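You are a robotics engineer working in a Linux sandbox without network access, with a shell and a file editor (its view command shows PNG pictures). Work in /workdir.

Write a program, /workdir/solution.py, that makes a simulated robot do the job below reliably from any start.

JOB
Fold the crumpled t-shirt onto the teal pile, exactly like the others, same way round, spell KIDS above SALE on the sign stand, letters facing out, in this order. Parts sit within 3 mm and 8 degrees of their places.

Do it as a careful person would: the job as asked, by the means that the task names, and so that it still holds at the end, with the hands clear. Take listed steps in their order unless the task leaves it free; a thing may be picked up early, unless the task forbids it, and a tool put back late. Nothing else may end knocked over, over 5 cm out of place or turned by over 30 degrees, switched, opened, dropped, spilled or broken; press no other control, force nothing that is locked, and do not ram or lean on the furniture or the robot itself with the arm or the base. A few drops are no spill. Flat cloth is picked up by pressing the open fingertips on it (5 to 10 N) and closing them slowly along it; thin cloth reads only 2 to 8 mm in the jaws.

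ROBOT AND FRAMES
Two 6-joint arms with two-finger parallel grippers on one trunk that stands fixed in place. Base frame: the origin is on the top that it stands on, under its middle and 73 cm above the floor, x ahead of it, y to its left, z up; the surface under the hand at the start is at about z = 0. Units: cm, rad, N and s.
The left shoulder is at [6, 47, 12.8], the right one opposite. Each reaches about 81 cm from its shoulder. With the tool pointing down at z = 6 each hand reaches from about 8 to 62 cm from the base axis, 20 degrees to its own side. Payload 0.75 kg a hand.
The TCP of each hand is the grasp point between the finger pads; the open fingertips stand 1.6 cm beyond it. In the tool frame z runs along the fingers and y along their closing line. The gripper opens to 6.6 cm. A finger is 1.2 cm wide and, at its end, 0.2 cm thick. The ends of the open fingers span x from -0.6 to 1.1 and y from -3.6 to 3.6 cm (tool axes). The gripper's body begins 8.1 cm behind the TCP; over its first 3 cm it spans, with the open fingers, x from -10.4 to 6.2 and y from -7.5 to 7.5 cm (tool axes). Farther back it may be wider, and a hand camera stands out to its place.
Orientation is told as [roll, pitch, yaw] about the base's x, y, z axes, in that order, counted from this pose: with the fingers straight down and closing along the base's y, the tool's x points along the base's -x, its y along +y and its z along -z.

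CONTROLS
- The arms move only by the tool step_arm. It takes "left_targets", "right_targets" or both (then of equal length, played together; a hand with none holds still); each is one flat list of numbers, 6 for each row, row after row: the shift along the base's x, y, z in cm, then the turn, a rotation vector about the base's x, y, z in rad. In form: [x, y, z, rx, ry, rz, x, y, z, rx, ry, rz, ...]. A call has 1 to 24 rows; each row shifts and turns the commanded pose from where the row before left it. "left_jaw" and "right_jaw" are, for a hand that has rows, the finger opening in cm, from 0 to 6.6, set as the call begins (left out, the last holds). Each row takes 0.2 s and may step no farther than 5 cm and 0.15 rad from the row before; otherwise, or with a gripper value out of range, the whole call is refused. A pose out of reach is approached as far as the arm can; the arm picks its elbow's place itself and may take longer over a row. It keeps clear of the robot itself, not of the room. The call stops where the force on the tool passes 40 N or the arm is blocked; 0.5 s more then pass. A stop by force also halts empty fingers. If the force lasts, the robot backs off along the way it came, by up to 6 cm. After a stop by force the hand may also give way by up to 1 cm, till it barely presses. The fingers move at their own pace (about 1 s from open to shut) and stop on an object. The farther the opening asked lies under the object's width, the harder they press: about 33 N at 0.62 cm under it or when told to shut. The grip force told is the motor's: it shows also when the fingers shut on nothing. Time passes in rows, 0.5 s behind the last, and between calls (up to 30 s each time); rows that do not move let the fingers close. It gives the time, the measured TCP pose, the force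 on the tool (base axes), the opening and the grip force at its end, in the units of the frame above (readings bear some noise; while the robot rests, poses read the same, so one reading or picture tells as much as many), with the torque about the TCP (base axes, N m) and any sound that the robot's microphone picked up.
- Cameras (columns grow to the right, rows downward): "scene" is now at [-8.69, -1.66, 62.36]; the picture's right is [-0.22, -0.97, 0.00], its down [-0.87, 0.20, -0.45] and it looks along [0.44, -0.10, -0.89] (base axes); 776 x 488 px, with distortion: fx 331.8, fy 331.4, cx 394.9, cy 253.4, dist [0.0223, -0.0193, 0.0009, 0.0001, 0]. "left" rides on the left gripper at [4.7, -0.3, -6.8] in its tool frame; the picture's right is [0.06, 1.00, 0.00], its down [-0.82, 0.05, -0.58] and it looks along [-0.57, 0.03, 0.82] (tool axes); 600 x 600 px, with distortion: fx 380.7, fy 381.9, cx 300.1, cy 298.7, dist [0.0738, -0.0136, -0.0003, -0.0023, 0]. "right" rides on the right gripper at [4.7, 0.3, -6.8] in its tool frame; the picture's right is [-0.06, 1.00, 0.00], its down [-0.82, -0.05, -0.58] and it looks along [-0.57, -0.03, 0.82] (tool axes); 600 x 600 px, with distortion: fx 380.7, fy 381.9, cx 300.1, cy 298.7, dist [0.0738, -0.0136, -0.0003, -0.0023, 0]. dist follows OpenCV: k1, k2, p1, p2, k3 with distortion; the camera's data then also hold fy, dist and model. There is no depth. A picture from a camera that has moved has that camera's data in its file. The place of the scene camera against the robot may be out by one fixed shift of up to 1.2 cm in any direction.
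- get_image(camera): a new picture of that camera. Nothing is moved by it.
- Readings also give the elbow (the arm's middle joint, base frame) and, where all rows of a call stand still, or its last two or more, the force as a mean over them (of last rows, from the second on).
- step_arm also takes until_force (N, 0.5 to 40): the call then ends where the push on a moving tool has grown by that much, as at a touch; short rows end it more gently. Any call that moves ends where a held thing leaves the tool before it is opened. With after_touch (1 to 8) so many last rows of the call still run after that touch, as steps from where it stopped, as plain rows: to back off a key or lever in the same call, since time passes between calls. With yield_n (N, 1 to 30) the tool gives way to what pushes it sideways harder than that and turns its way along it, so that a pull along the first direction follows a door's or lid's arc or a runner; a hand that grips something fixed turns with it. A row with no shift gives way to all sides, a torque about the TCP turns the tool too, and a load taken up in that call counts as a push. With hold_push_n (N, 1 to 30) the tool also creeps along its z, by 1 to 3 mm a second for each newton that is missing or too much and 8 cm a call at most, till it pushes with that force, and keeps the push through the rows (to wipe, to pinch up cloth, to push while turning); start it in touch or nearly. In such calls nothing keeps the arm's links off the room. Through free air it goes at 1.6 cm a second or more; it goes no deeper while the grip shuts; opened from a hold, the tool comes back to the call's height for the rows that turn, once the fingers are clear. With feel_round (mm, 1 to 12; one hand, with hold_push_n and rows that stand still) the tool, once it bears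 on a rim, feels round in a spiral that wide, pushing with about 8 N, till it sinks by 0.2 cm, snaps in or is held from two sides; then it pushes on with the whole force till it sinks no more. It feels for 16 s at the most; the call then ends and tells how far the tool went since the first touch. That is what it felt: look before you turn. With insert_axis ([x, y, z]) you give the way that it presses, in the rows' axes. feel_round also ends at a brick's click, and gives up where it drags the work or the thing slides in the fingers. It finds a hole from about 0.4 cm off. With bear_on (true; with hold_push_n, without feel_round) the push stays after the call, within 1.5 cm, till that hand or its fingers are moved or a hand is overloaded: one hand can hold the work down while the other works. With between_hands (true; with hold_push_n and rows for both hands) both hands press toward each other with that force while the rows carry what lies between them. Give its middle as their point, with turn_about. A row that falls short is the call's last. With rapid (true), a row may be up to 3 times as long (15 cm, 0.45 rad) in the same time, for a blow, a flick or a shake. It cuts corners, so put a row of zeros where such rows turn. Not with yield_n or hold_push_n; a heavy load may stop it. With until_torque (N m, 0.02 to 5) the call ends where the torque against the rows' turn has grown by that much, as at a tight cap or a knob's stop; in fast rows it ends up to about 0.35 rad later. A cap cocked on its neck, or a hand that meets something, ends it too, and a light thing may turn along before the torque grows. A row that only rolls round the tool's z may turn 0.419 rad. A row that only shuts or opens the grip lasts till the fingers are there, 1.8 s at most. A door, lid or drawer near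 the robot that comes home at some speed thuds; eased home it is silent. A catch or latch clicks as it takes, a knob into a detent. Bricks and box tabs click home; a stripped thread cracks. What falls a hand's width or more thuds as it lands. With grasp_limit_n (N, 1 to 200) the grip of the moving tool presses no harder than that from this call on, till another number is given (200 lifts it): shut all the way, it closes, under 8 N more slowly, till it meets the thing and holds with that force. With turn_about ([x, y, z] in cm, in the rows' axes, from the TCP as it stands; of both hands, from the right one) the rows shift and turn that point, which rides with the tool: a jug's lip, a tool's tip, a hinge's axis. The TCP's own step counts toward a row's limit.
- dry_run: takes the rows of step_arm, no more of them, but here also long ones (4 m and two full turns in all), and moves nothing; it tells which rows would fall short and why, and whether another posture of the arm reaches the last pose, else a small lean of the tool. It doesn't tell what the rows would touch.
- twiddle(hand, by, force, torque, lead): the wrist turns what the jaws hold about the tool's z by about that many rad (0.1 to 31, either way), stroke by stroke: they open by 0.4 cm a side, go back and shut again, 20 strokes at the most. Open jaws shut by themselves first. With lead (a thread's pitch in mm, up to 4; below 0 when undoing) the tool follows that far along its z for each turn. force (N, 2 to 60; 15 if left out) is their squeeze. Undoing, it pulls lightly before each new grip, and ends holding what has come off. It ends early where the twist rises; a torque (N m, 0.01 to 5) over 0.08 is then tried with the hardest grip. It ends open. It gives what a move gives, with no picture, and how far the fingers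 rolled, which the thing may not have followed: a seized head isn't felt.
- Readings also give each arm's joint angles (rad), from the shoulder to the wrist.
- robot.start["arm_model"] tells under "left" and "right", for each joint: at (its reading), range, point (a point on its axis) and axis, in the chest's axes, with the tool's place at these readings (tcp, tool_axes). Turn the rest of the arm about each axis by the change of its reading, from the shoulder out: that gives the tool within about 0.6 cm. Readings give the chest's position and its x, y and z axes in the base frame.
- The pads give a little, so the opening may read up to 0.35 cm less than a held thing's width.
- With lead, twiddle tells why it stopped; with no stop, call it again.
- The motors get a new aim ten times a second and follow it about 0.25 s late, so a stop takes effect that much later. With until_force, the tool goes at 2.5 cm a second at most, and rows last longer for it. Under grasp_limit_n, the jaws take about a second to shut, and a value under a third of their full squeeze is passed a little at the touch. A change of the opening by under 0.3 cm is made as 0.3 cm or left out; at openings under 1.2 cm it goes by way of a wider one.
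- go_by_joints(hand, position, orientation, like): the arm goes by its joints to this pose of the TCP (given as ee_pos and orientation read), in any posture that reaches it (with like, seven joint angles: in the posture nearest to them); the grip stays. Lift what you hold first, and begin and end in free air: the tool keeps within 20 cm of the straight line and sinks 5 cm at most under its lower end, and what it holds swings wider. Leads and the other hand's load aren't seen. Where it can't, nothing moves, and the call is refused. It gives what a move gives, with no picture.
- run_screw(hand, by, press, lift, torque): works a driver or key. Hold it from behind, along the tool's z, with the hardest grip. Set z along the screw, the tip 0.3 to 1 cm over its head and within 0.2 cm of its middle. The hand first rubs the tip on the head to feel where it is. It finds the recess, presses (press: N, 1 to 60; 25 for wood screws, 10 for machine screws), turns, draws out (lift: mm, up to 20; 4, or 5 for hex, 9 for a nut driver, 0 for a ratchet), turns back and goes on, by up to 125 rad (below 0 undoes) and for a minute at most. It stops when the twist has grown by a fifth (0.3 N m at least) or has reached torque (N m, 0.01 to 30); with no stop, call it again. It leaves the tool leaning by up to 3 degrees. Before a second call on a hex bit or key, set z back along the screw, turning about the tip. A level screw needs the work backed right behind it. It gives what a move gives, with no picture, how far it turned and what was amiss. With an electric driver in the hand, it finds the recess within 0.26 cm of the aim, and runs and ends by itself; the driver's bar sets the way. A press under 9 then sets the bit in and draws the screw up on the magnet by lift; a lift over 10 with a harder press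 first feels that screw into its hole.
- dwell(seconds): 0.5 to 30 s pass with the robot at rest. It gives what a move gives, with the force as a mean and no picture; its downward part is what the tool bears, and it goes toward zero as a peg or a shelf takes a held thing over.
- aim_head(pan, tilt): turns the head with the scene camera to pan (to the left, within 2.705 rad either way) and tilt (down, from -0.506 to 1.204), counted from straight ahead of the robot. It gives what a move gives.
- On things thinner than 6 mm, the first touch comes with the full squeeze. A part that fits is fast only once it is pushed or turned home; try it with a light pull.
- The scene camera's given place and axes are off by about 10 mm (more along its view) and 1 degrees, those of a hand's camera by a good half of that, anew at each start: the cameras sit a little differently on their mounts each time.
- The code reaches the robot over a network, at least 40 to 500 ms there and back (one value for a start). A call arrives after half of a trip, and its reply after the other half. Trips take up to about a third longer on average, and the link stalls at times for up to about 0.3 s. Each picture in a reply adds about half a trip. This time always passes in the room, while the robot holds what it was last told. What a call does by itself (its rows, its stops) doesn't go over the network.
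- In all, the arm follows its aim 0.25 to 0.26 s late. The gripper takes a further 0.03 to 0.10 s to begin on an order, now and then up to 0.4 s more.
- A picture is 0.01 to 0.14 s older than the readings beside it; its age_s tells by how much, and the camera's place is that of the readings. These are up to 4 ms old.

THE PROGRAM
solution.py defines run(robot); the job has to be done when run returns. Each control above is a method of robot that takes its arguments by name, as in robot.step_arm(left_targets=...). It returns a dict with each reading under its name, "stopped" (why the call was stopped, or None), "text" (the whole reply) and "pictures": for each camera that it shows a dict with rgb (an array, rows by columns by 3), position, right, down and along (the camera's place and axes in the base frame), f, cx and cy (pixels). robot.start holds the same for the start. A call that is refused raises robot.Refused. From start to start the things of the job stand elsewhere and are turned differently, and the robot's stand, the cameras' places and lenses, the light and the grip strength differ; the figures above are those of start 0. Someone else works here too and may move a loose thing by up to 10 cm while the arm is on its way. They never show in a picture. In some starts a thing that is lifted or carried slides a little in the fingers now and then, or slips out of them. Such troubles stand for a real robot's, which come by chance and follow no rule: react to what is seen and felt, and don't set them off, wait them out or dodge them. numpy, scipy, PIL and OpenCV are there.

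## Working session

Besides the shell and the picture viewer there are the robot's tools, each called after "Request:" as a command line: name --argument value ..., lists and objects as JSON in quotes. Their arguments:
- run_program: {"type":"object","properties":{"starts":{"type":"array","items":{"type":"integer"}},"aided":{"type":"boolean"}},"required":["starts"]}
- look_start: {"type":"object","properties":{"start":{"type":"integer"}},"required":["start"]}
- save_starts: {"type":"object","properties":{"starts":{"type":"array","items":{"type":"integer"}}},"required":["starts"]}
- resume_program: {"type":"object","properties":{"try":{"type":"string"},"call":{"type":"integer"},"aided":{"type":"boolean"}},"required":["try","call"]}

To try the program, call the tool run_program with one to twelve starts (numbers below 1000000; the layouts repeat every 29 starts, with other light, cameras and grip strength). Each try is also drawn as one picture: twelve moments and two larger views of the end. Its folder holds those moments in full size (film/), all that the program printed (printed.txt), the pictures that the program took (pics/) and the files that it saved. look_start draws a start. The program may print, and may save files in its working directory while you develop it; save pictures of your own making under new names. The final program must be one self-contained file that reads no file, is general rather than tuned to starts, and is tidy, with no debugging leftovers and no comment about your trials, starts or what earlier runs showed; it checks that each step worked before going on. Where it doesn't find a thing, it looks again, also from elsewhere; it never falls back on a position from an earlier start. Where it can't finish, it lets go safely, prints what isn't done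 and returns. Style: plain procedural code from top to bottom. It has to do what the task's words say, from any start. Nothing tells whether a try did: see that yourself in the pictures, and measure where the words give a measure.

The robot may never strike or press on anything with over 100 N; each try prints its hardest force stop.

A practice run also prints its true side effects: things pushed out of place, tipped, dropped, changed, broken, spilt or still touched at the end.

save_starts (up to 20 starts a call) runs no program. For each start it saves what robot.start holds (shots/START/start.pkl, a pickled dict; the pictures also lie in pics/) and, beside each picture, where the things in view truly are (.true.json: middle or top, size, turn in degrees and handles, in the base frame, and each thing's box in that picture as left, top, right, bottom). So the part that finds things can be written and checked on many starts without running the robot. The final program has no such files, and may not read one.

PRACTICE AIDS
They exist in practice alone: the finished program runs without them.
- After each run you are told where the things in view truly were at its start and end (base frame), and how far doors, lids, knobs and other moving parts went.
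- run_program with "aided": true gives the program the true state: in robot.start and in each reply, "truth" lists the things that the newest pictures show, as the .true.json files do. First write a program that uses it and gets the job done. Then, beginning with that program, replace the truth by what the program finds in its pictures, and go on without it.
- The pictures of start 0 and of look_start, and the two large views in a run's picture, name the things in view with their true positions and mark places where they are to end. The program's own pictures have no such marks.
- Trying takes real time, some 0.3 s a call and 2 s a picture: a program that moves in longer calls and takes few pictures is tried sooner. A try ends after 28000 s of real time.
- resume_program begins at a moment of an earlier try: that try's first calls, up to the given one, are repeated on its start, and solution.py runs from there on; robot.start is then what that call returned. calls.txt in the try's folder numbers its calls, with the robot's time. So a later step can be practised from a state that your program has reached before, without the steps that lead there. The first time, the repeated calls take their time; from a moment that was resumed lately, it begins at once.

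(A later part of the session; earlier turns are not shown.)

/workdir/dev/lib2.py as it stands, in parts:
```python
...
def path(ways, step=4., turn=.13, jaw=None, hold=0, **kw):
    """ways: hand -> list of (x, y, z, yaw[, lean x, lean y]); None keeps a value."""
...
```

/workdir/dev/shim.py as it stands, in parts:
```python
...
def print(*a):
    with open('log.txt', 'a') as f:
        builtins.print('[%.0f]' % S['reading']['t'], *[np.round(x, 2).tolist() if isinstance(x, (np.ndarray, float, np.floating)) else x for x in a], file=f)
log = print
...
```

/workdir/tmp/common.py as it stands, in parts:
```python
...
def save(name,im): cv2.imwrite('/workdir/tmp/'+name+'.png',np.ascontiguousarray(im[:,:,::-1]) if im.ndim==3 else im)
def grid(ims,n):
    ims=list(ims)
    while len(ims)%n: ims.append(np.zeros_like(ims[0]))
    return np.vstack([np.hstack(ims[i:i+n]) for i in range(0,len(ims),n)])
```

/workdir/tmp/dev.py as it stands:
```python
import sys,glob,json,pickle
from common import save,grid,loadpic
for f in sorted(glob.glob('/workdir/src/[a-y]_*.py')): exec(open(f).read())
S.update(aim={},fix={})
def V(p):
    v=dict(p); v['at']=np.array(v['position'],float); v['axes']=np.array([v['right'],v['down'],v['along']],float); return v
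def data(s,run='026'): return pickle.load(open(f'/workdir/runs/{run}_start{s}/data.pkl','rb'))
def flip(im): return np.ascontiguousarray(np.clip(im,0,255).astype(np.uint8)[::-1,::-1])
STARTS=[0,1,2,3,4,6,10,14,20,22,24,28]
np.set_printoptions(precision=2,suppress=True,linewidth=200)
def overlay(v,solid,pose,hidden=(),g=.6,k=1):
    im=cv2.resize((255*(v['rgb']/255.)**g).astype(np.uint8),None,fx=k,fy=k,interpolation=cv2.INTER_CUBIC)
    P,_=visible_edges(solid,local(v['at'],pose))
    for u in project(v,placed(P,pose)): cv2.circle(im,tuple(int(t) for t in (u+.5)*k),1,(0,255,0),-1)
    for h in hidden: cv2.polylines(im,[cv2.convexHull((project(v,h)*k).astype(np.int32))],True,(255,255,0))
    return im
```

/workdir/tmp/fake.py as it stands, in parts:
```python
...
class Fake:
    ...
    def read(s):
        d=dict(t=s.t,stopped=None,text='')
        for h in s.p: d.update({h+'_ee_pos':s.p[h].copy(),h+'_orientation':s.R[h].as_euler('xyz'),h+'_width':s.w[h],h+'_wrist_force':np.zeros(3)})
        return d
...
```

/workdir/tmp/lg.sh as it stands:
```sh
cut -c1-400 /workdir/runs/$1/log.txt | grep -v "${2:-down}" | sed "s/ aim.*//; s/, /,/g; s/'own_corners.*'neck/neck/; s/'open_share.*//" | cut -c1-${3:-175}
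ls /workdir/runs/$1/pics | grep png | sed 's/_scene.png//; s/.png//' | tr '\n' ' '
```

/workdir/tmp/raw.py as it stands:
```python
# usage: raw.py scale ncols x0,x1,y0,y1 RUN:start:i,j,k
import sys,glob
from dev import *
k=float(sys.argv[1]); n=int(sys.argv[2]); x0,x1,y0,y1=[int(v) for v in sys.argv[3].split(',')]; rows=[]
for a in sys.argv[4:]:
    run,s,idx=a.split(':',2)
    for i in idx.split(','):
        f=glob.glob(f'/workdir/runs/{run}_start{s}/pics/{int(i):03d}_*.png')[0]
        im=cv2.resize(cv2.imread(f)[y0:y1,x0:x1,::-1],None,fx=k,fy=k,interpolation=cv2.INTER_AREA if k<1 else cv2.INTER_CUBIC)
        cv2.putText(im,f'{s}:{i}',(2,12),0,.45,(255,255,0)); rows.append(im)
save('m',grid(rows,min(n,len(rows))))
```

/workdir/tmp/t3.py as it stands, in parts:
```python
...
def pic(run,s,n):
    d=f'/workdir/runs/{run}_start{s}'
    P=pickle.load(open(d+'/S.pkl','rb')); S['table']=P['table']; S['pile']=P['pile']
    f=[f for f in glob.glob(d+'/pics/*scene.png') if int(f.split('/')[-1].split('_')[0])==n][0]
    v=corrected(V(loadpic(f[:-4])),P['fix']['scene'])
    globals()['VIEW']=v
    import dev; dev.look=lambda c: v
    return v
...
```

```bash
cd /workdir/tmp && for s in 30 42; do echo == $s; sh lg.sh 053_start$s "down\|sag\|over\|excess\|leg\|touch\|start" 150 | head -60; echo; done
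```

```text
== 30
[18] pile [32.47,47.02,0.0,-0.01,0.0,0.0] lane -4.0
[33] grip [37.45,26.72,-0.02,1.55,-0.02,0.01] 0.79 3.55
[47] hem [36.22,-10.62] -0.98 0.56
[61] nip left [24.71,0.06,2.25,-1.19,-0.01,-0.01] w 0.64 F [0.9,2.0,6.0]
[85] nip right [28.94,9.66,2.02,1.19,0.09,0.23] w 0.26 F [-2.3,-5.9,6.1]
[106] nip left [38.55,5.93,1.87,-0.9,-0.01,-0.01] w 0.74 F [-0.1,0.3,4.6]
[115] hem [47.91,-0.7] 0.1 0.87
[129] nip right [47.06,-15.16,1.81,0.65,-0.01,0.01] w 0.29 F [-3.4,-0.4,3.7]
[138] hem [47.33,-2.19] 0.03 1.0
[143] hem [47.34,-2.17] 0.03 1.0
[156] nip left [44.56,10.75,1.71,0.04,0.01,-0.03] w 0.38 F [1.4,-2.7,7.1]
[156] nip right [45.84,-15.23,1.76,0.03,0.01,0.03] w 0.22 F [0.1,1.1,7.0]
[175] hem [34.57,-16.4] -1.54 0.98
[189] nip left [22.54,-14.37,1.64,-1.53,0.06,-0.35] w 0.58 F [-0.7,9.1,8.9]
[189] nip right [47.44,-13.52,1.67,1.6,-0.04,0.01] w 0.32 F [-1.8,-1.0,8.4]
[201] pose [22.53,3.06,0.0,-0.24] length 35.09 body 13.69 sleeves 17.27 21.29 tips [-34.6,2.09] [-35.58,-1.94]
[210] hem [59.43,-3.79] -0.03 1.01
[219] nip left [56.76,8.68,1.83,-0.05,0.35,-0.1] w 0.48 F [-3.6,0.6,9.4]
[219] nip right [56.75,-16.52,1.86,-0.03,0.05,0.08] w 0.38 F [0.1,0.7,9.3]
[230] pose [19.97,2.01,0.0,-0.18] length 37.56 body 13.86 sleeves 18.69 24.0 tips [-37.77,2.28] [-37.36,-1.95]
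[236] hem [58.23,-3.71] -0.03 1.0
[250] nip left [25.43,9.48,1.77,-1.08,0.01,0.01] w 0.45 F [1.1,-1.5,7.3]
[272] nip right [43.53,3.17,2.16,0.92,0.18,0.23] w 0.22 F [-6.0,-6.2,5.8]
[289] nip left [45.79,2.32,1.75,-0.84,0.1,-0.11] w 0.29 F [-1.9,1.7,6.8]
[298] hem [45.67,-2.04] 0.14 0.86
[312] nip right [44.32,-16.85,1.96,0.66,0.0,0.0] w 0.26 F [-0.2,1.5,6.1]
[320] hem [47.19,-5.32] 0.03 0.97
[326] hem [47.18,-5.38] 0.03 0.97
[335] nip left [43.1,7.65,1.81,0.03,0.0,-0.04] w 0.29 F [-1.2,0.8,6.7]
[335] nip right [44.81,-19.27,1.77,0.03,0.0,0.03] w 0.35 F [0.8,1.8,6.3]
[346] pose [16.56,-1.33,0.0,-0.09] length 40.95 body 15.47 sleeves 18.06 19.77 tips [-41.17,3.95] [-40.69,-6.05]
[351] hem [58.05,-4.5] 0.0 0.99
[365] nip left [55.27,8.57,1.69,0.0,0.31,-0.06] w 0.32 F [-5.6,4.3,9.3]
[365] nip right [56.3,-17.56,1.76,-0.0,0.05,0.06] w 0.48 F [-2.8,-2.0,9.5]
[376] pose [16.94,0.84,0.0,-0.14] length 40.77 body 15.64 sleeves 17.54 20.68 tips [-40.84,4.48] [-40.68,-5.82]
[382] hem [58.8,-3.67] -0.03 1.01
[392] nip left [56.16,9.22,1.72,-0.03,0.29,-0.1] w 0.29 F [-6.9,5.0,10.2]
[392] nip right [55.66,-17.03,1.66,-0.04,0.01,0.08] w 0.45 F [-2.4,-1.7,8.7]
[403] pose [16.95,-0.19,0.0,-0.12] length 40.42 body 15.45 sleeves 17.42 20.44 tips [-40.61,4.38] [-40.22,-5.84]
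[409] hem [58.84,-4.44] -0.03 1.0
[419] nip left [25.57,13.08,1.78,-1.04,0.01,0.0] w 0.35 F [0.5,-0.8,6.1]
[441] nip right [41.4,3.92,2.27,0.96,0.17,0.24] w 0.29 F [1.0,2.9,6.5]
[458] nip left [43.21,1.58,1.76,-0.88,0.06,-0.07] w 0.26 F [-7.0,5.2,5.7]
[467] hem [45.58,-2.98] 0.07 0.85
[481] nip right [43.53,-17.11,1.84,0.66,-0.0,-0.0] w 0.35 F [0.0,-0.3,6.4]
[491] hem [46.77,-4.05] 0.03 0.98
[496] hem [46.72,-4.0] 0.03 0.98
[510] nip left [43.23,9.23,1.71,0.04,0.0,-0.03] w 0.61 F [2.0,-2.7,8.6]
[510] nip right [45.07,-17.47,1.73,0.03,0.0,0.03] w 0.42 F [-0.5,2.0,7.1]
[520] pose [14.44,-1.85,0.0,-0.06] length 42.78 body 15.58 sleeves 17.91 20.15 tips [-42.87,5.09] [-42.68,-5.33]
[520] TROUBLE Late()
000_left 000_right 000 003 005 007 010 013_left 014_right 018 019 020 023_left 027_left 030_left 043 044 045 060 071 072 082 084 088 097 099 103 112 113 120 129 130 133 137 146 147 150 154 155 167 176 177 184 186 190 198 200 204 212 213 216 220 228 229 232 236 244 245 248 252 253 265 273 274 282 284 288 296 298 300 304 312 313 316 317 
== 42
[21] pile [31.7,45.32,0.0,-0.12,0.0,0.0] lane -4.0
[40] grip [34.77,22.9,-0.09,0.8,0.04,0.01] 0.8 3.59
[56] hem [35.9,-11.47] -0.98 0.56
[69] nip left [24.39,-1.15,2.35,-1.21,-0.02,-0.02] w 0.43 F [0.9,0.6,6.6]
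[93] nip right [27.9,10.28,1.47,1.21,0.08,0.24] w 0.24 F [-1.7,-6.4,5.3]
[114] nip left [34.1,5.23,1.74,-0.97,-0.01,0.0] w 0.43 F [0.3,-0.9,6.6]
[126] hem [47.7,-1.41] 0.1 0.87
[146] nip right [47.67,-15.5,1.64,0.64,-0.0,0.0] w 0.43 F [-0.5,2.0,5.3]
[156] hem [48.65,-5.89] -0.03 0.98
[161] hem [48.48,-4.74] 0.03 0.98
[176] nip left [46.21,7.74,1.82,0.03,0.01,-0.03] w 0.24 F [2.5,-2.8,7.1]
[176] nip right [47.17,-18.79,1.65,0.03,0.0,0.02] w 0.46 F [0.2,0.1,7.6]
[196] hem [33.88,-15.59] -1.54 1.0
[208] nip left [21.45,-13.33,2.21,-1.52,0.08,-0.65] w 0.35 F [-0.1,5.7,9.3]
[208] nip right [47.29,-13.09,1.62,1.61,-0.05,0.0] w 0.3 F [0.6,1.2,8.5]
[220] pose [22.32,0.53,0.0,-0.07] length 34.16 body 14.55 sleeves 18.0 20.87 tips [-34.01,3.92] [-34.3,-2.98]
[229] hem [58.81,-2.27] -0.03 0.97
[243] nip left [55.92,10.07,2.23,-0.05,0.25,-0.11] w 0.43 F [-4.2,1.0,8.6]
[243] nip right [56.28,-16.17,1.69,-0.04,0.05,0.07] w 0.51 F [-6.2,-1.7,10.0]
[256] pose [21.58,1.93,0.0,-0.15] length 36.0 body 14.89 sleeves 17.96 23.51 tips [-35.78,5.74] [-36.2,-4.42]
[262] hem [58.65,-3.08] -0.07 1.0
[273] nip left [32.64,17.53,1.86,-0.83,0.01,0.01] w 0.22 F [0.7,-0.7,7.3]
[300] nip right [43.48,2.23,1.58,0.91,0.15,0.19] w 0.46 F [-3.0,-2.8,6.3]
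[319] nip left [33.15,0.51,1.92,-1.04,-0.02,0.01] w 0.43 F [-1.8,1.1,5.0]
[330] hem [47.13,-1.48] 0.07 0.86
[346] nip right [44.81,-16.72,1.76,0.65,0.0,-0.0] w 0.43 F [-2.1,-1.2,5.1]
[355] hem [46.21,-0.8] 0.07 0.97
[361] hem [46.17,-0.8] 0.07 0.97
[375] nip left [43.31,12.78,1.73,0.07,0.01,-0.03] w 0.35 F [0.3,-1.9,7.1]
[375] nip right [43.4,-14.87,1.73,0.07,0.0,0.03] w 0.73 F [0.7,2.8,7.0]
[387] pose [15.55,-8.7,0.0,0.13] length 41.88 body 15.44 sleeves 21.54 18.59 tips [-41.51,5.88] [-42.24,-4.07]
[409] nip left [27.17,11.13,1.97,0.13,0.01,-0.04] w 0.22 F [-2.4,5.2,7.1]
[432] nip right [31.25,-22.37,1.84,0.12,-0.01,0.03] w 0.22 F [-1.9,-3.1,5.8]
[442] strip [16.7,-8.48,0.0,0.13] 40.22 [8.6,8.6,8.5,8.2,8.2,8.1,8.0,7.8,7.4,9.2,9.0,8.7,8.4,8.3,8.3,8.1,8.1,7.8]
[457] nip left [20.22,-1.96,1.97,-3.01,0.02,-0.18] w 0.38 F [-0.9,3.5,4.6]
[457] nip right [21.6,-14.49,1.84,3.27,-0.04,0.18] w 0.35 F [-1.1,-3.7,6.0]
[461] drift -0.28
[478] bundle [51.96,-2.97,0.0,0.14] [21.07,19.45] 1.0 0.74 [1.63,0.19] 0.1
[478] sun 12.48 -0.18
[512] pile [26.64,-5.09,0.0,0.13] goal [27.67,-6.44,0.0,0.14]
[520] TROUBLE Late()
000_left 000_right 000 003 005 007 010 013_left 014_right 018 019 020 024_left 027_left 032_left 046 047 048 063 074 075 084 086 088 090 094 104 106 110 119 120 127 136 137 140 144 153 154 157 161 162 174 183 184 192 194 196 200 208 210 214 222 223 226 227 235 243 249 256 262 263 264 273 282 283 284 300 301 
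```

```bash
cd /workdir/tmp && python tops2.py .22 0,66,-36,38 6 053:30:103,112,113,120,129,130,133,137,146,150,154,167 053:42:110,119,120,127,136,137,140,144,153,157,161,162
```

```text
(no output)
```

View /workdir/tmp/m.png

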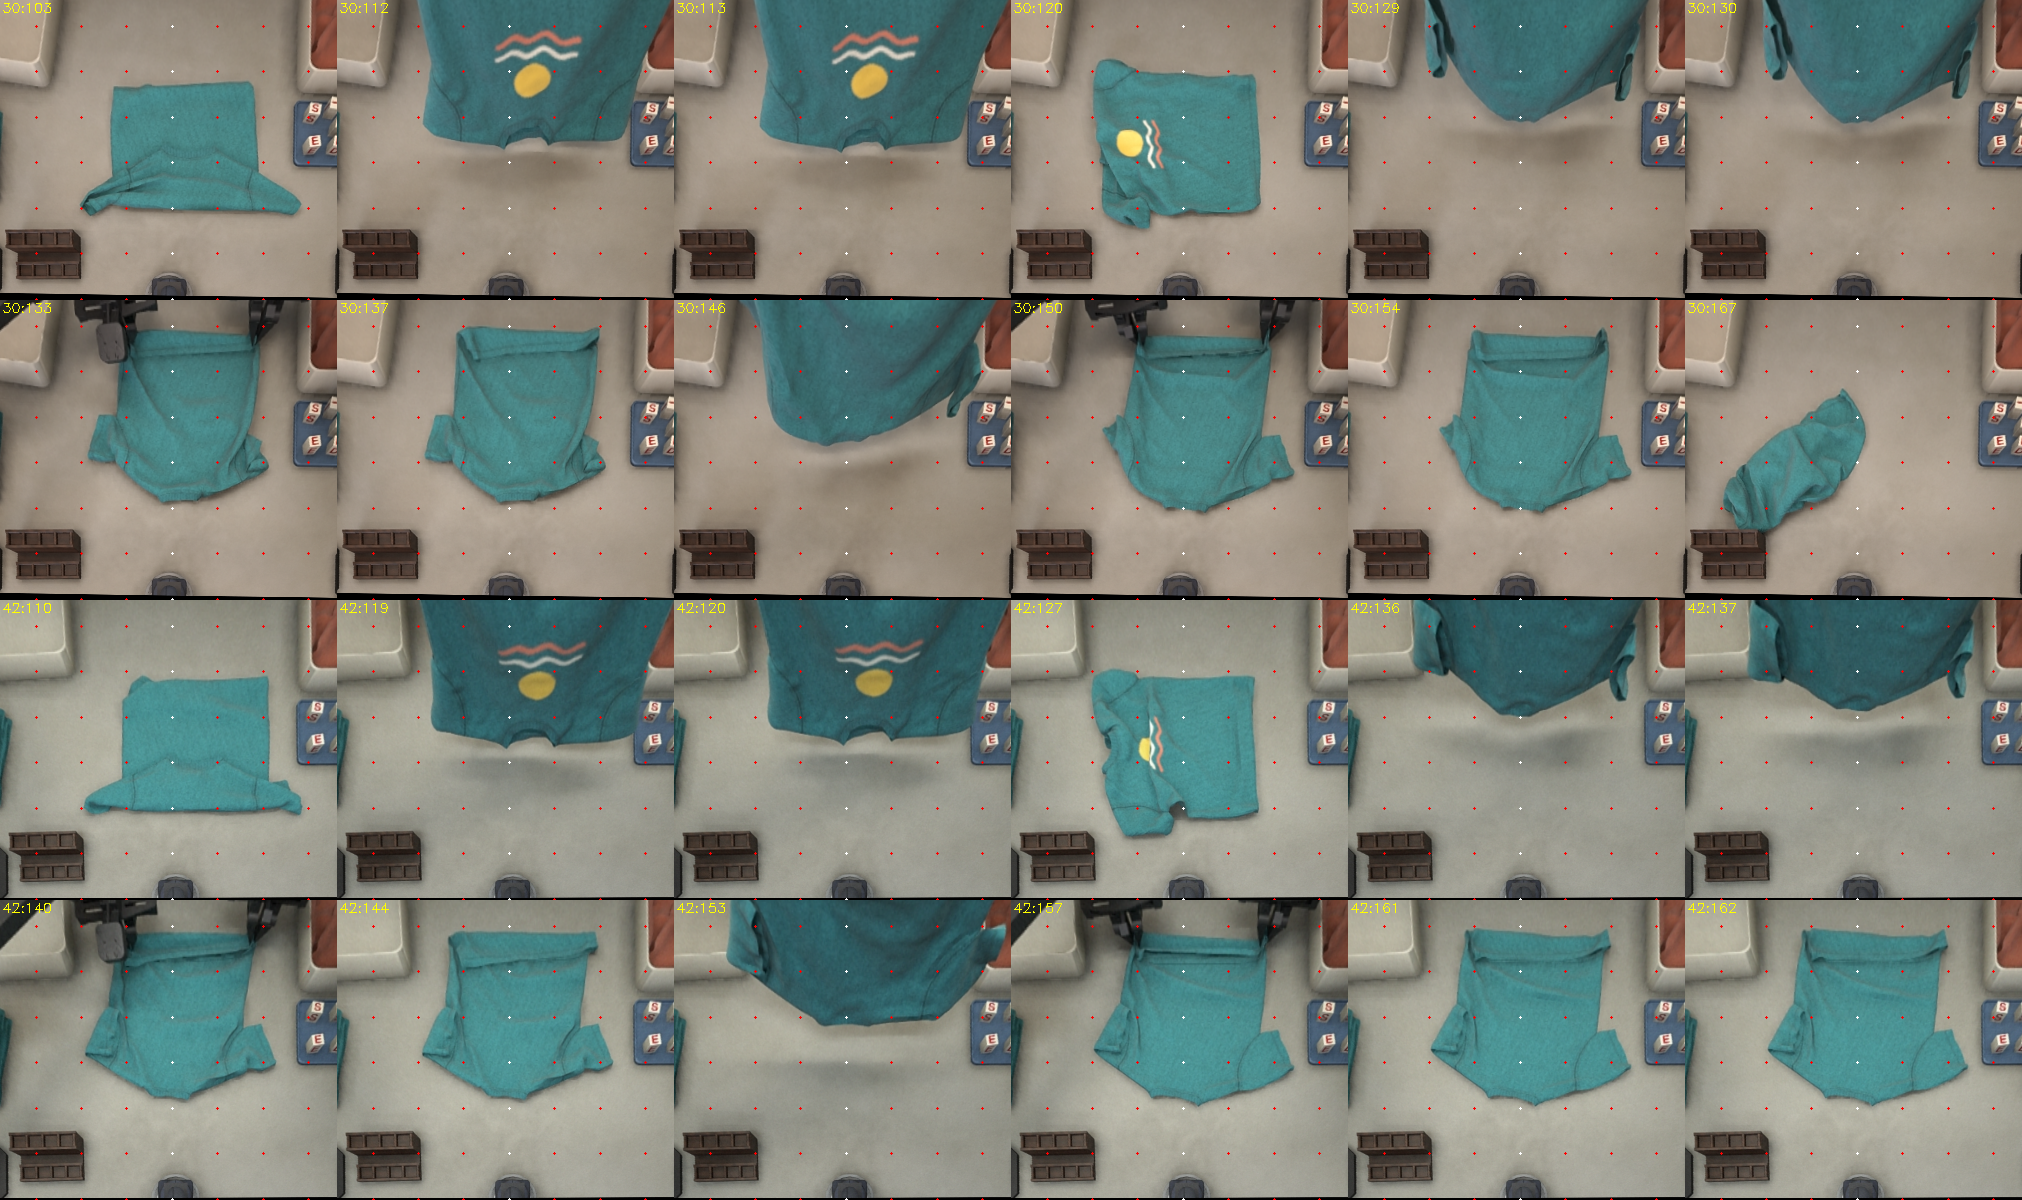

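```bash
cd /workdir/tmp && python raw.py 1.5 3 180,620,0,330 053:30:112,129,133 053:42:136,140,153
```

```text
(no output)
```

View /workdir/tmp/m.png

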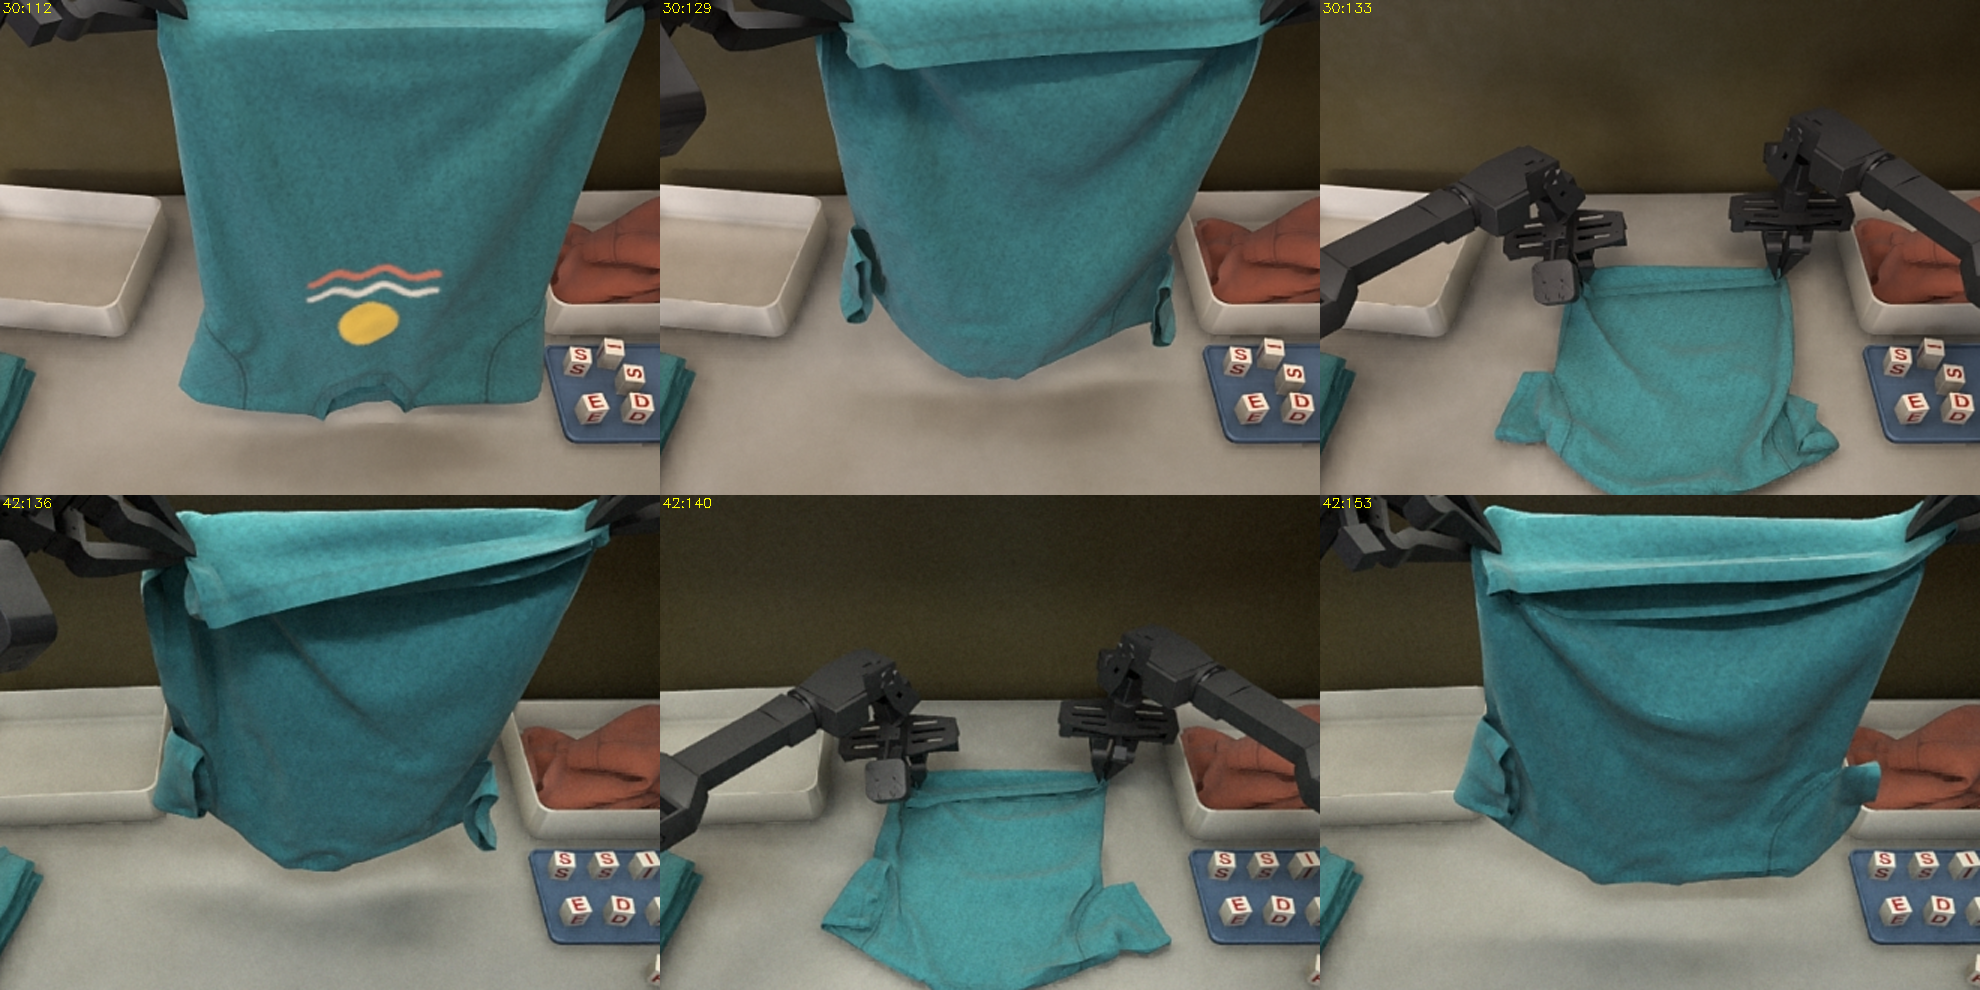

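```bash
cd /workdir/tmp && for s in 38 40 47 51; do echo == $s; sh lg.sh 053_start$s "down\|sag\|over\|excess\|leg\|touch\|start" 120 | grep -B4 -A4 "hem.* -1.[3-7]" | head -24; sh lg.sh 053_start$s | tail -1; echo; done; python tops2.py .08 14,56,-24,24 3 053:30:103,120 053:42:110,127
```

```text
== 38
[157] hem [51.53,-6.98] -0.07 0.98
[163] hem [51.51,-6.92] -0.07 0.98
[174] nip left [50.63,6.77,1.98,-0.07,0.15,-0.04] w 0.25 F [-2.2,0.7,7.8]
[174] nip right [48.14,-19.74,2.09,-0.07,0.0,0.03] w 0.3 F [-0.7,1.2,5.9]
[196] hem [35.14,-15.2] -1.54 0.99
[208] nip left [21.23,-12.62,2.28,-1.53,0.05,-0.3] w 0.0 F [-1.7,5.5,8.5]
[208] nip right [48.58,-12.59,2.22,1.61,-0.04,-0.0] w 0.32 F [1.0,1.1,9.1]
[208] the hem cannot be picked up
[215] hem [35.29,-15.75] -1.5 0.99
[228] nip left [21.14,-13.11,2.55,-1.5,0.11,-0.7] w 0.18 F [-1.3,5.6,9.4]
[228] nip right [48.6,-12.34,2.25,1.64,-0.06,0.0] w 0.28 F [0.0,0.5,10.3]
[241] pose [21.53,-6.02,0.0,0.06] length 36.01 body 14.69 sleeves 18.23 16.1 tips [-35.77,1.95] [-36.22,-4.17]
[251] hem [60.14,-4.37] -0.03 0.98
--
[452] hem [39.47,-14.3] -0.24 0.89
[469] nip left [41.3,-4.7,2.26,-0.97,0.16,-0.24] w 0.21 F [-4.7,6.8,4.7]
[479] hem [20.44,-7.69] -3.07 0.88
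[500] nip right [47.21,-14.75,2.2,0.67,-0.01,-0.01] w 0.3 F [0.9,-0.1,7.0]
[510] hem [33.68,-25.72] -1.61 0.83
[521] TROUBLE Late()
000_left 000_right 000 003 005 007 010 013_left 014_right 018 019 020 023_left 027_left 031_left 044 045 046 060 071 072 082 084 088 097 099 103 112 113 120 130 139 140 143 147 156 157 160 164 165 177 186 187 195 197 201 209 211 215 224 233 241 243 247 254 256 260 267 269 273 
000_left 000_right 000 003 005 007 010 013_left 014_right 018 019 020 023_left 027_left 031_left 044 045 046 060 071 072 082 084 088 097 099 103 112 113 120 130 139 140 143 147 156 157 160 164 165 177 186 187 195 197 201 209 211 215 224 233 241 243 247 254 256 260 267 269 273 
== 40
[158] hem [47.69,0.33] 0.07 0.97
[164] hem [47.66,0.33] 0.07 0.98
[178] nip left [45.09,13.12,1.82,0.07,0.0,-0.04] w 0.28 F [-0.5,-2.3,7.0]
[178] nip right [47.13,-12.73,1.75,0.07,0.0,0.03] w 0.32 F [3.7,4.5,6.7]
[200] hem [34.33,-15.47] -1.54 1.01
[211] nip left [20.73,-13.41,2.26,-1.53,0.06,-0.56] w 0.1 F [-1.2,6.0,9.7]
[211] nip right [48.36,-12.67,1.83,1.61,-0.05,0.0] w 0.24 F [1.9,2.8,8.1]
[211] the hem cannot be picked up
[219] hem [34.14,-16.33] -1.5 1.0
[235] nip left [21.11,-16.38,2.14,-1.49,-0.02,-0.33] w 0.59 F [0.0,4.2,9.7]
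[235] nip right [47.93,-12.64,1.85,1.64,-0.06,-0.0] w 0.24 F [1.6,3.3,9.6]
[247] pose [19.19,1.14,0.0,-0.02] length 37.43 body 15.0 sleeves 16.62 17.65 tips [-37.43,3.96] [-37.42,-3.0]
[256] hem [59.3,0.5] 0.0 1.01
000_left 000_right 000 003 005 007 010 013_left 014_right 018 019 020 023_left 029_left 044 045 046 060 069 070 079 081 083 085 089 099 101 105 114 115 122 132 141 142 145 149 158 159 162 166 167 179 188 189 196 198 202 210 212 216 224 225 228 229 237 244 250 258 264 265 266 275 284 285 286 
== 47
[134] hem [51.93,-5.48] -0.03 0.99
[140] hem [51.92,-5.47] -0.03 0.99
[153] nip left [50.17,8.4,1.95,-0.03,0.05,-0.03] w 0.46 F [-3.6,1.8,7.3]
[153] nip right [49.78,-19.11,1.91,-0.03,0.0,0.03] w 0.47 F [-1.5,0.7,6.8]
[171] hem [35.24,-14.61] -1.5 1.01
[186] nip left [21.01,-13.14,2.3,-1.5,0.07,-0.45] w 0.17 F [-3.0,6.8,9.1]
[186] nip right [48.56,-11.37,1.85,1.64,-0.05,-0.0] w 0.25 F [-0.8,-0.1,8.1]
[188] the cloth has slipped
[197] hem [47.54,4.09] 1.05 0.8
--
[387] drift 0.0
[404] bundle [53.08,-3.69,0.0,-0.11] [23.67,22.0] 0.99 0.74 [2.83,-0.75] -0.01
[404] sun 12.6 -0.72
[404] the fold is not neat
[407] hem [51.85,-14.72] -1.68 0.77
[417] nip left [44.38,5.21,2.49,-0.85,-0.01,-0.01] w 0.74 F [-0.1,-0.9,6.0]
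[440] nip right [30.66,8.74,2.52,1.17,0.07,0.19] w 0.46 F [-2.5,-4.0,5.4]
[457] nip left [35.91,-3.39,2.25,-1.03,0.02,-0.04] w 0.25 F [-3.5,4.4,6.4]
[468] hem [34.7,9.81] 1.12 0.78
000_left 000_right 000 003 005 007 010 013_left 014_right 018 019 020 023_left 028_left 031_left 046 047 048 061 070 071 081 083 085 089 098 100 104 113 114 121 134 135 147 156 157 164 166 170 178 180 184 192 193 196 197 205 212 214 220 229 236 238 244 245 246 255 264 265 266 270 271 283 291 292 300 302 304 306 310 318 320 324 332 334 
== 51
[132] hem [46.88,1.28] 0.03 0.97
[137] hem [46.89,1.31] 0.03 0.97
[150] nip left [44.18,14.84,1.51,0.03,0.01,-0.04] w 0.73 F [3.9,-3.2,7.9]
[150] nip right [45.27,-12.8,1.8,0.04,0.0,0.03] w 0.36 F [2.3,3.9,7.4]
[170] hem [33.35,-16.52] -1.61 1.0
[184] nip left [21.06,-14.54,0.89,-1.6,0.04,-0.5] w 0.31 F [0.2,4.7,8.8]
[184] nip right [46.89,-14.11,1.76,1.53,-0.05,0.0] w 0.34 F [0.9,2.3,8.6]
[195] pose [20.43,0.23,0.0,-0.03] length 36.38 body 15.2 sleeves 17.91 18.61 tips [-36.32,3.92] [-36.45,-4.47]
[203] hem [58.92,-0.87] -0.03 1.01
000_left 000_right 000 003 005 007 010 013_left 014_right 018 019 020 023_left 027_left 031_left 044 045 046 060 071 072 081 083 085 089 098 100 104 113 114 121 130 131 134 138 147 148 151 155 156 168 177 178 186 188 192 201 203 205 209 217 218 221 222 230 237 243 251 257 258 259 268 277 278 279 294 295 304 306 312 313 325 326 
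```

View /workdir/tmp/m.png

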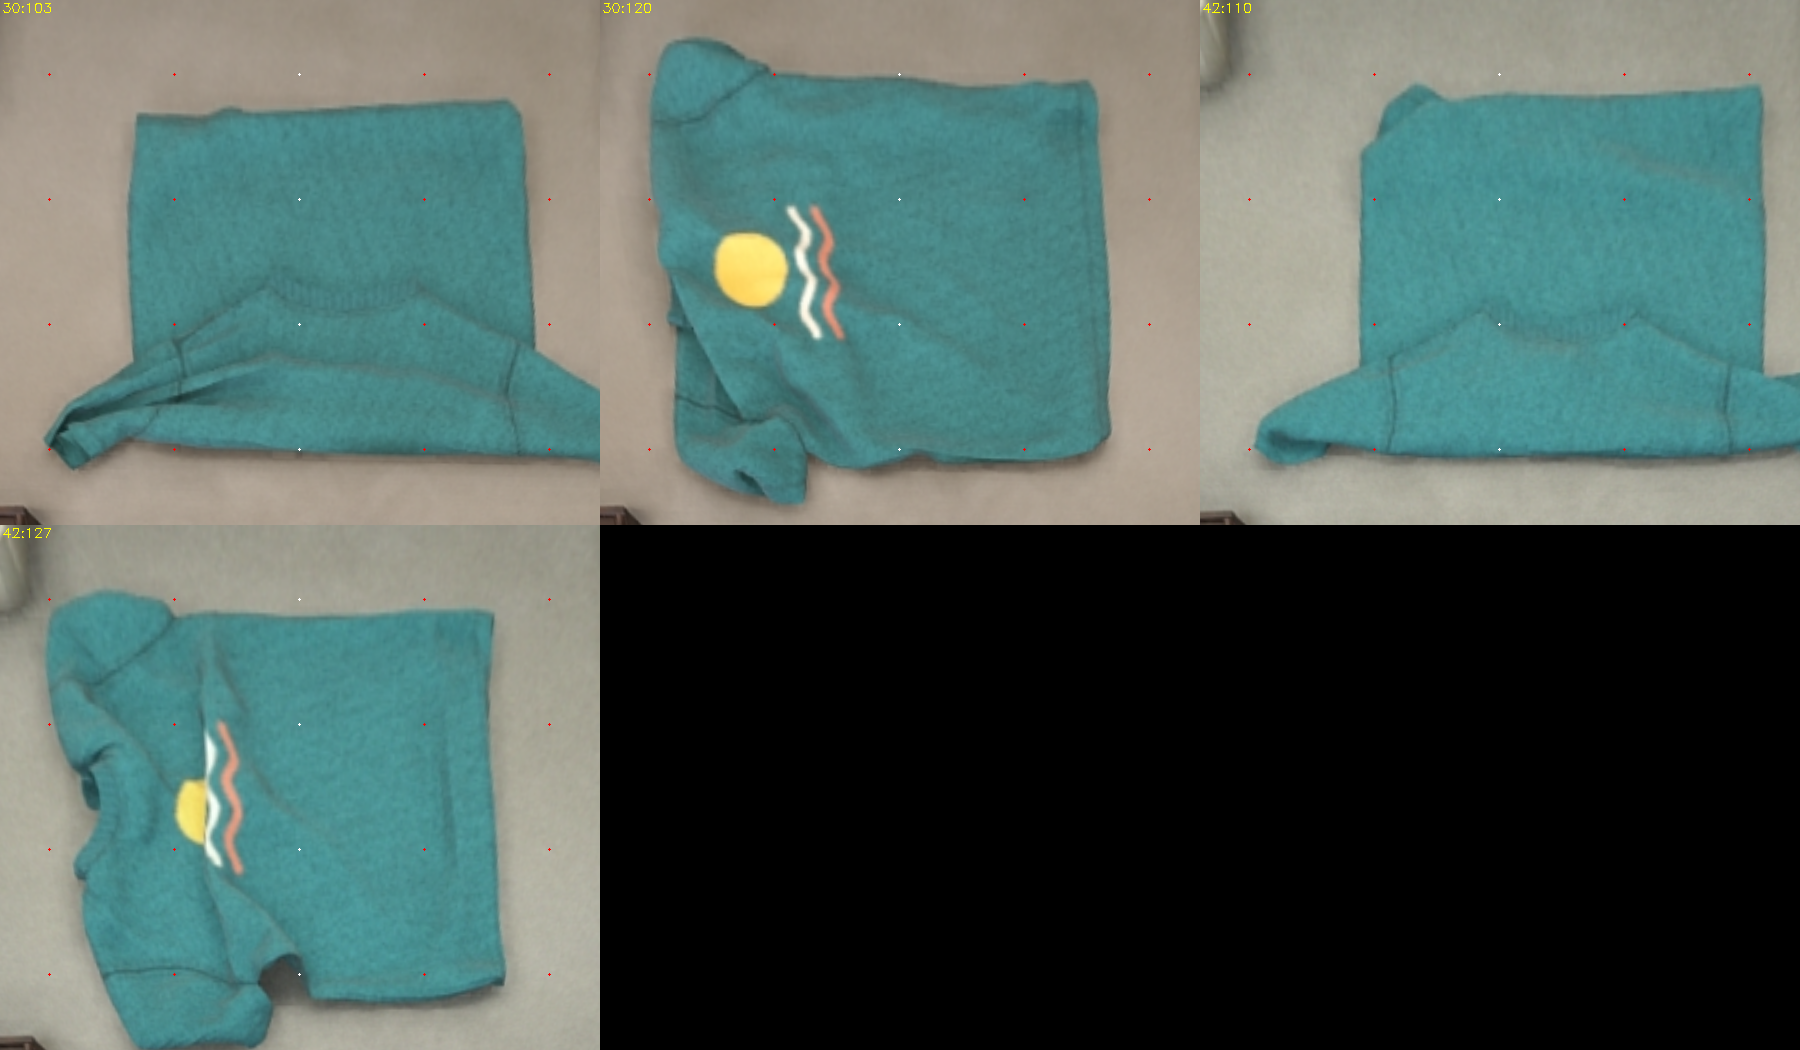

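```bash
cd /workdir/tmp && cat raw.py; cat > t10.py <<'E'
import re,glob
from dev import *
from t3 import pic
E
python - <<'E'
import re,glob,os
for s in (30,33,35,38,40,42,45,47,49,51,55):
    d=f'/workdir/runs/053_start{s}'
    L=open(d+'/log.txt').read().split('\n')
    ts=[int(l[1:l.index(']')]) for i,l in enumerate(L) if ' hem [' in l and float(l.split()[-1])>.955 and 'sag' in L[i-1] and abs(float(l.split()[-2]))<.5]
    C=[l for l in open(d+'/calls.txt')]
    if s==30: print(C[95:101])
    print(s,ts)
E
```

```text
# usage: raw.py scale ncols x0,x1,y0,y1 RUN:start:i,j,k
import sys,glob
from dev import *
k=float(sys.argv[1]); n=int(sys.argv[2]); x0,x1,y0,y1=[int(v) for v in sys.argv[3].split(',')]; rows=[]
for a in sys.argv[4:]:
    run,s,idx=a.split(':',2)
    for i in idx.split(','):
        f=glob.glob(f'/workdir/runs/{run}_start{s}/pics/{int(i):03d}_*.png')[0]
        im=cv2.resize(cv2.imread(f)[y0:y1,x0:x1,::-1],None,fx=k,fy=k,interpolation=cv2.INTER_AREA if k<1 else cv2.INTER_CUBIC)
        cv2.putText(im,f'{s}:{i}',(2,12),0,.45,(255,255,0)); rows.append(im)
save('m',grid(rows,min(n,len(rows))))
['96 160.2 s get_image\n', '97 160.4 s get_image\n', '98 166.1 s step_arm\n', '99 167.9 s step_arm\n', '100 170.2 s step_arm\n', '101 171.4 s step_arm\n']
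30 [138, 320, 491]
33 [212, 400]
35 [207]
38 [157]
40 [158, 376]
42 [156, 355]
45 [129]
47 [134, 277]
49 [98, 266]
51 [132, 322]
55 [267]
```

```bash
cd /workdir/tmp && cat > t10.py <<'E'
import re,glob,os
from dev import *
from t3 import pic
T={30:[138,320,491],33:[212,400],35:[207],38:[157],40:[158,376],42:[156,355],45:[129],47:[134,277],49:[98,266],51:[132,322],55:[267]}
ims=[]
for s,ts in T.items():
    d=f'/workdir/runs/053_start{s}'
    tm={int(l.split()[0]):float(l.split()[1]) for l in open(d+'/calls.txt') if l[0].isdigit()}
    ns=sorted(int(os.path.basename(f)[:3]) for f in glob.glob(d+'/pics/*scene.png'))
    L=open(d+'/log.txt').read().split('\n')
    for t in ts:
        i=min(range(1,len(ns)),key=lambda i:abs(tm[ns[i]]-t))
        for n in (ns[i-1],):
            im=cv2.imread(f'{d}/pics/{n:03d}_scene.png')[0:300,200:600,::-1]
            im=cv2.resize(im,None,fx=.8,fy=.8,interpolation=cv2.INTER_AREA)
            cv2.putText(im,f'{s}:{n}',(2,12),0,.45,(255,255,0)); ims.append(im)
save('m',grid(ims,5))
E
python t10.py
```

```text
Traceback (most recent call last):
  File "/workdir/tmp/t10.py", line 12, in <module>
    i=min(range(1,len(ns)),key=lambda i:abs(tm[ns[i]]-t))
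  File "/workdir/tmp/t10.py", line 12, in <lambda>
    i=min(range(1,len(ns)),key=lambda i:abs(tm[ns[i]]-t))
                                            ~~^^^^^^^
KeyError: 296
```

View /workdir/tmp/m.png

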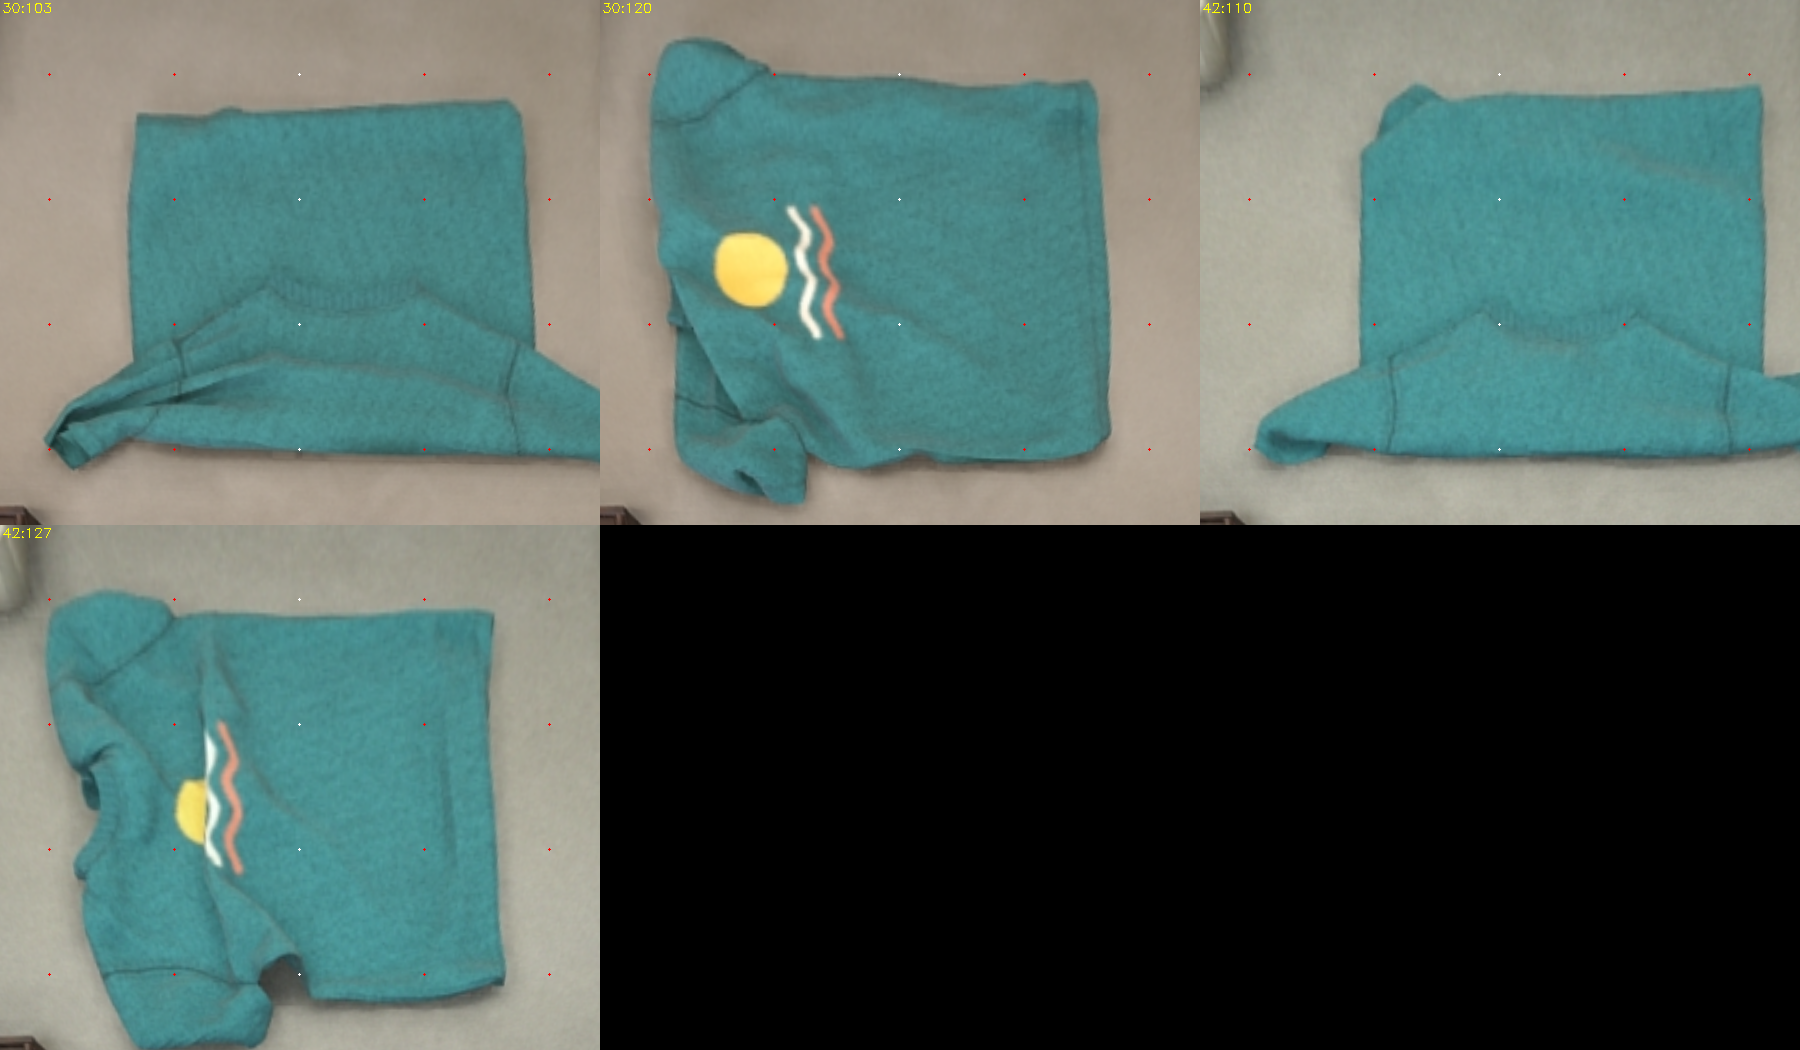

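```bash
cd /workdir/tmp && cat > pt.py <<'E'
import glob,os
def pictimes(d):
    ts=[float(l.split()[1]) for l in open(d+'/calls.txt') if 'get_image' in l]
    fs=sorted(f for f in glob.glob(d+'/pics/*.png') if not os.path.basename(f).startswith('000'))
    fs.sort(key=lambda f:int(os.path.basename(f).split('_')[0]))
    return list(zip(ts,fs)),len(ts),len(fs)
E
cat > t10.py <<'E'
import re,glob,os
from dev import *
from pt import pictimes
T={30:[138,320,491],33:[212,400],35:[207],38:[157],40:[158,376],42:[156,355],45:[129],47:[134,277],49:[98,266],51:[132,322],55:[267]}
ims=[]
for s,ts in T.items():
    d=f'/workdir/runs/053_start{s}'
    P,a,b=pictimes(d); print(s,a,b)
    for t in ts:
        i=min(range(1,len(P)),key=lambda i:abs(P[i][0]-t))
        f=P[i-1][1]
        im=cv2.imread(f)[0:300,200:600,::-1]
        im=cv2.resize(im,None,fx=.8,fy=.8,interpolation=cv2.INTER_AREA)
        cv2.putText(im,f'{s}:{os.path.basename(f)[:3]}',(2,12),0,.45,(255,255,0)); ims.append(im)
save('m',grid(ims,5))
E
python t10.py; head -30 ../runs/053_start30/calls.txt | tr '\n' ';'
```

```text
30 72 72
33 75 75
35 65 65
38 57 57
40 62 62
42 65 65
45 72 72
47 72 72
49 72 72
51 70 70
55 71 71
1 1.2 s aim_head;2 3.8 s step_arm;3 3.9 s get_image;4 6.4 s step_arm;5 6.5 s get_image;6 8.7 s step_arm;7 8.8 s get_image;8 10.3 s step_arm;9 11.5 s step_arm;10 11.6 s get_image;11 13.3 s step_arm;12 14.3 s step_arm;13 14.4 s get_image;14 14.6 s get_image;15 15.7 s step_arm;16 18.4 s step_arm;17 18.5 s get_image;18 18.7 s get_image;19 18.9 s get_image;20 20.0 s step_arm;21 23.0 s step_arm;22 23.3 s get_image;23 26.1 s step_arm;24 27.0 s step_arm;25 27.1 s get_image;26 28.1 s step_arm;27 28.9 s step_arm;28 29.0 s get_image;29 31.4 s step_arm;30 33.3 s step_arm;
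```

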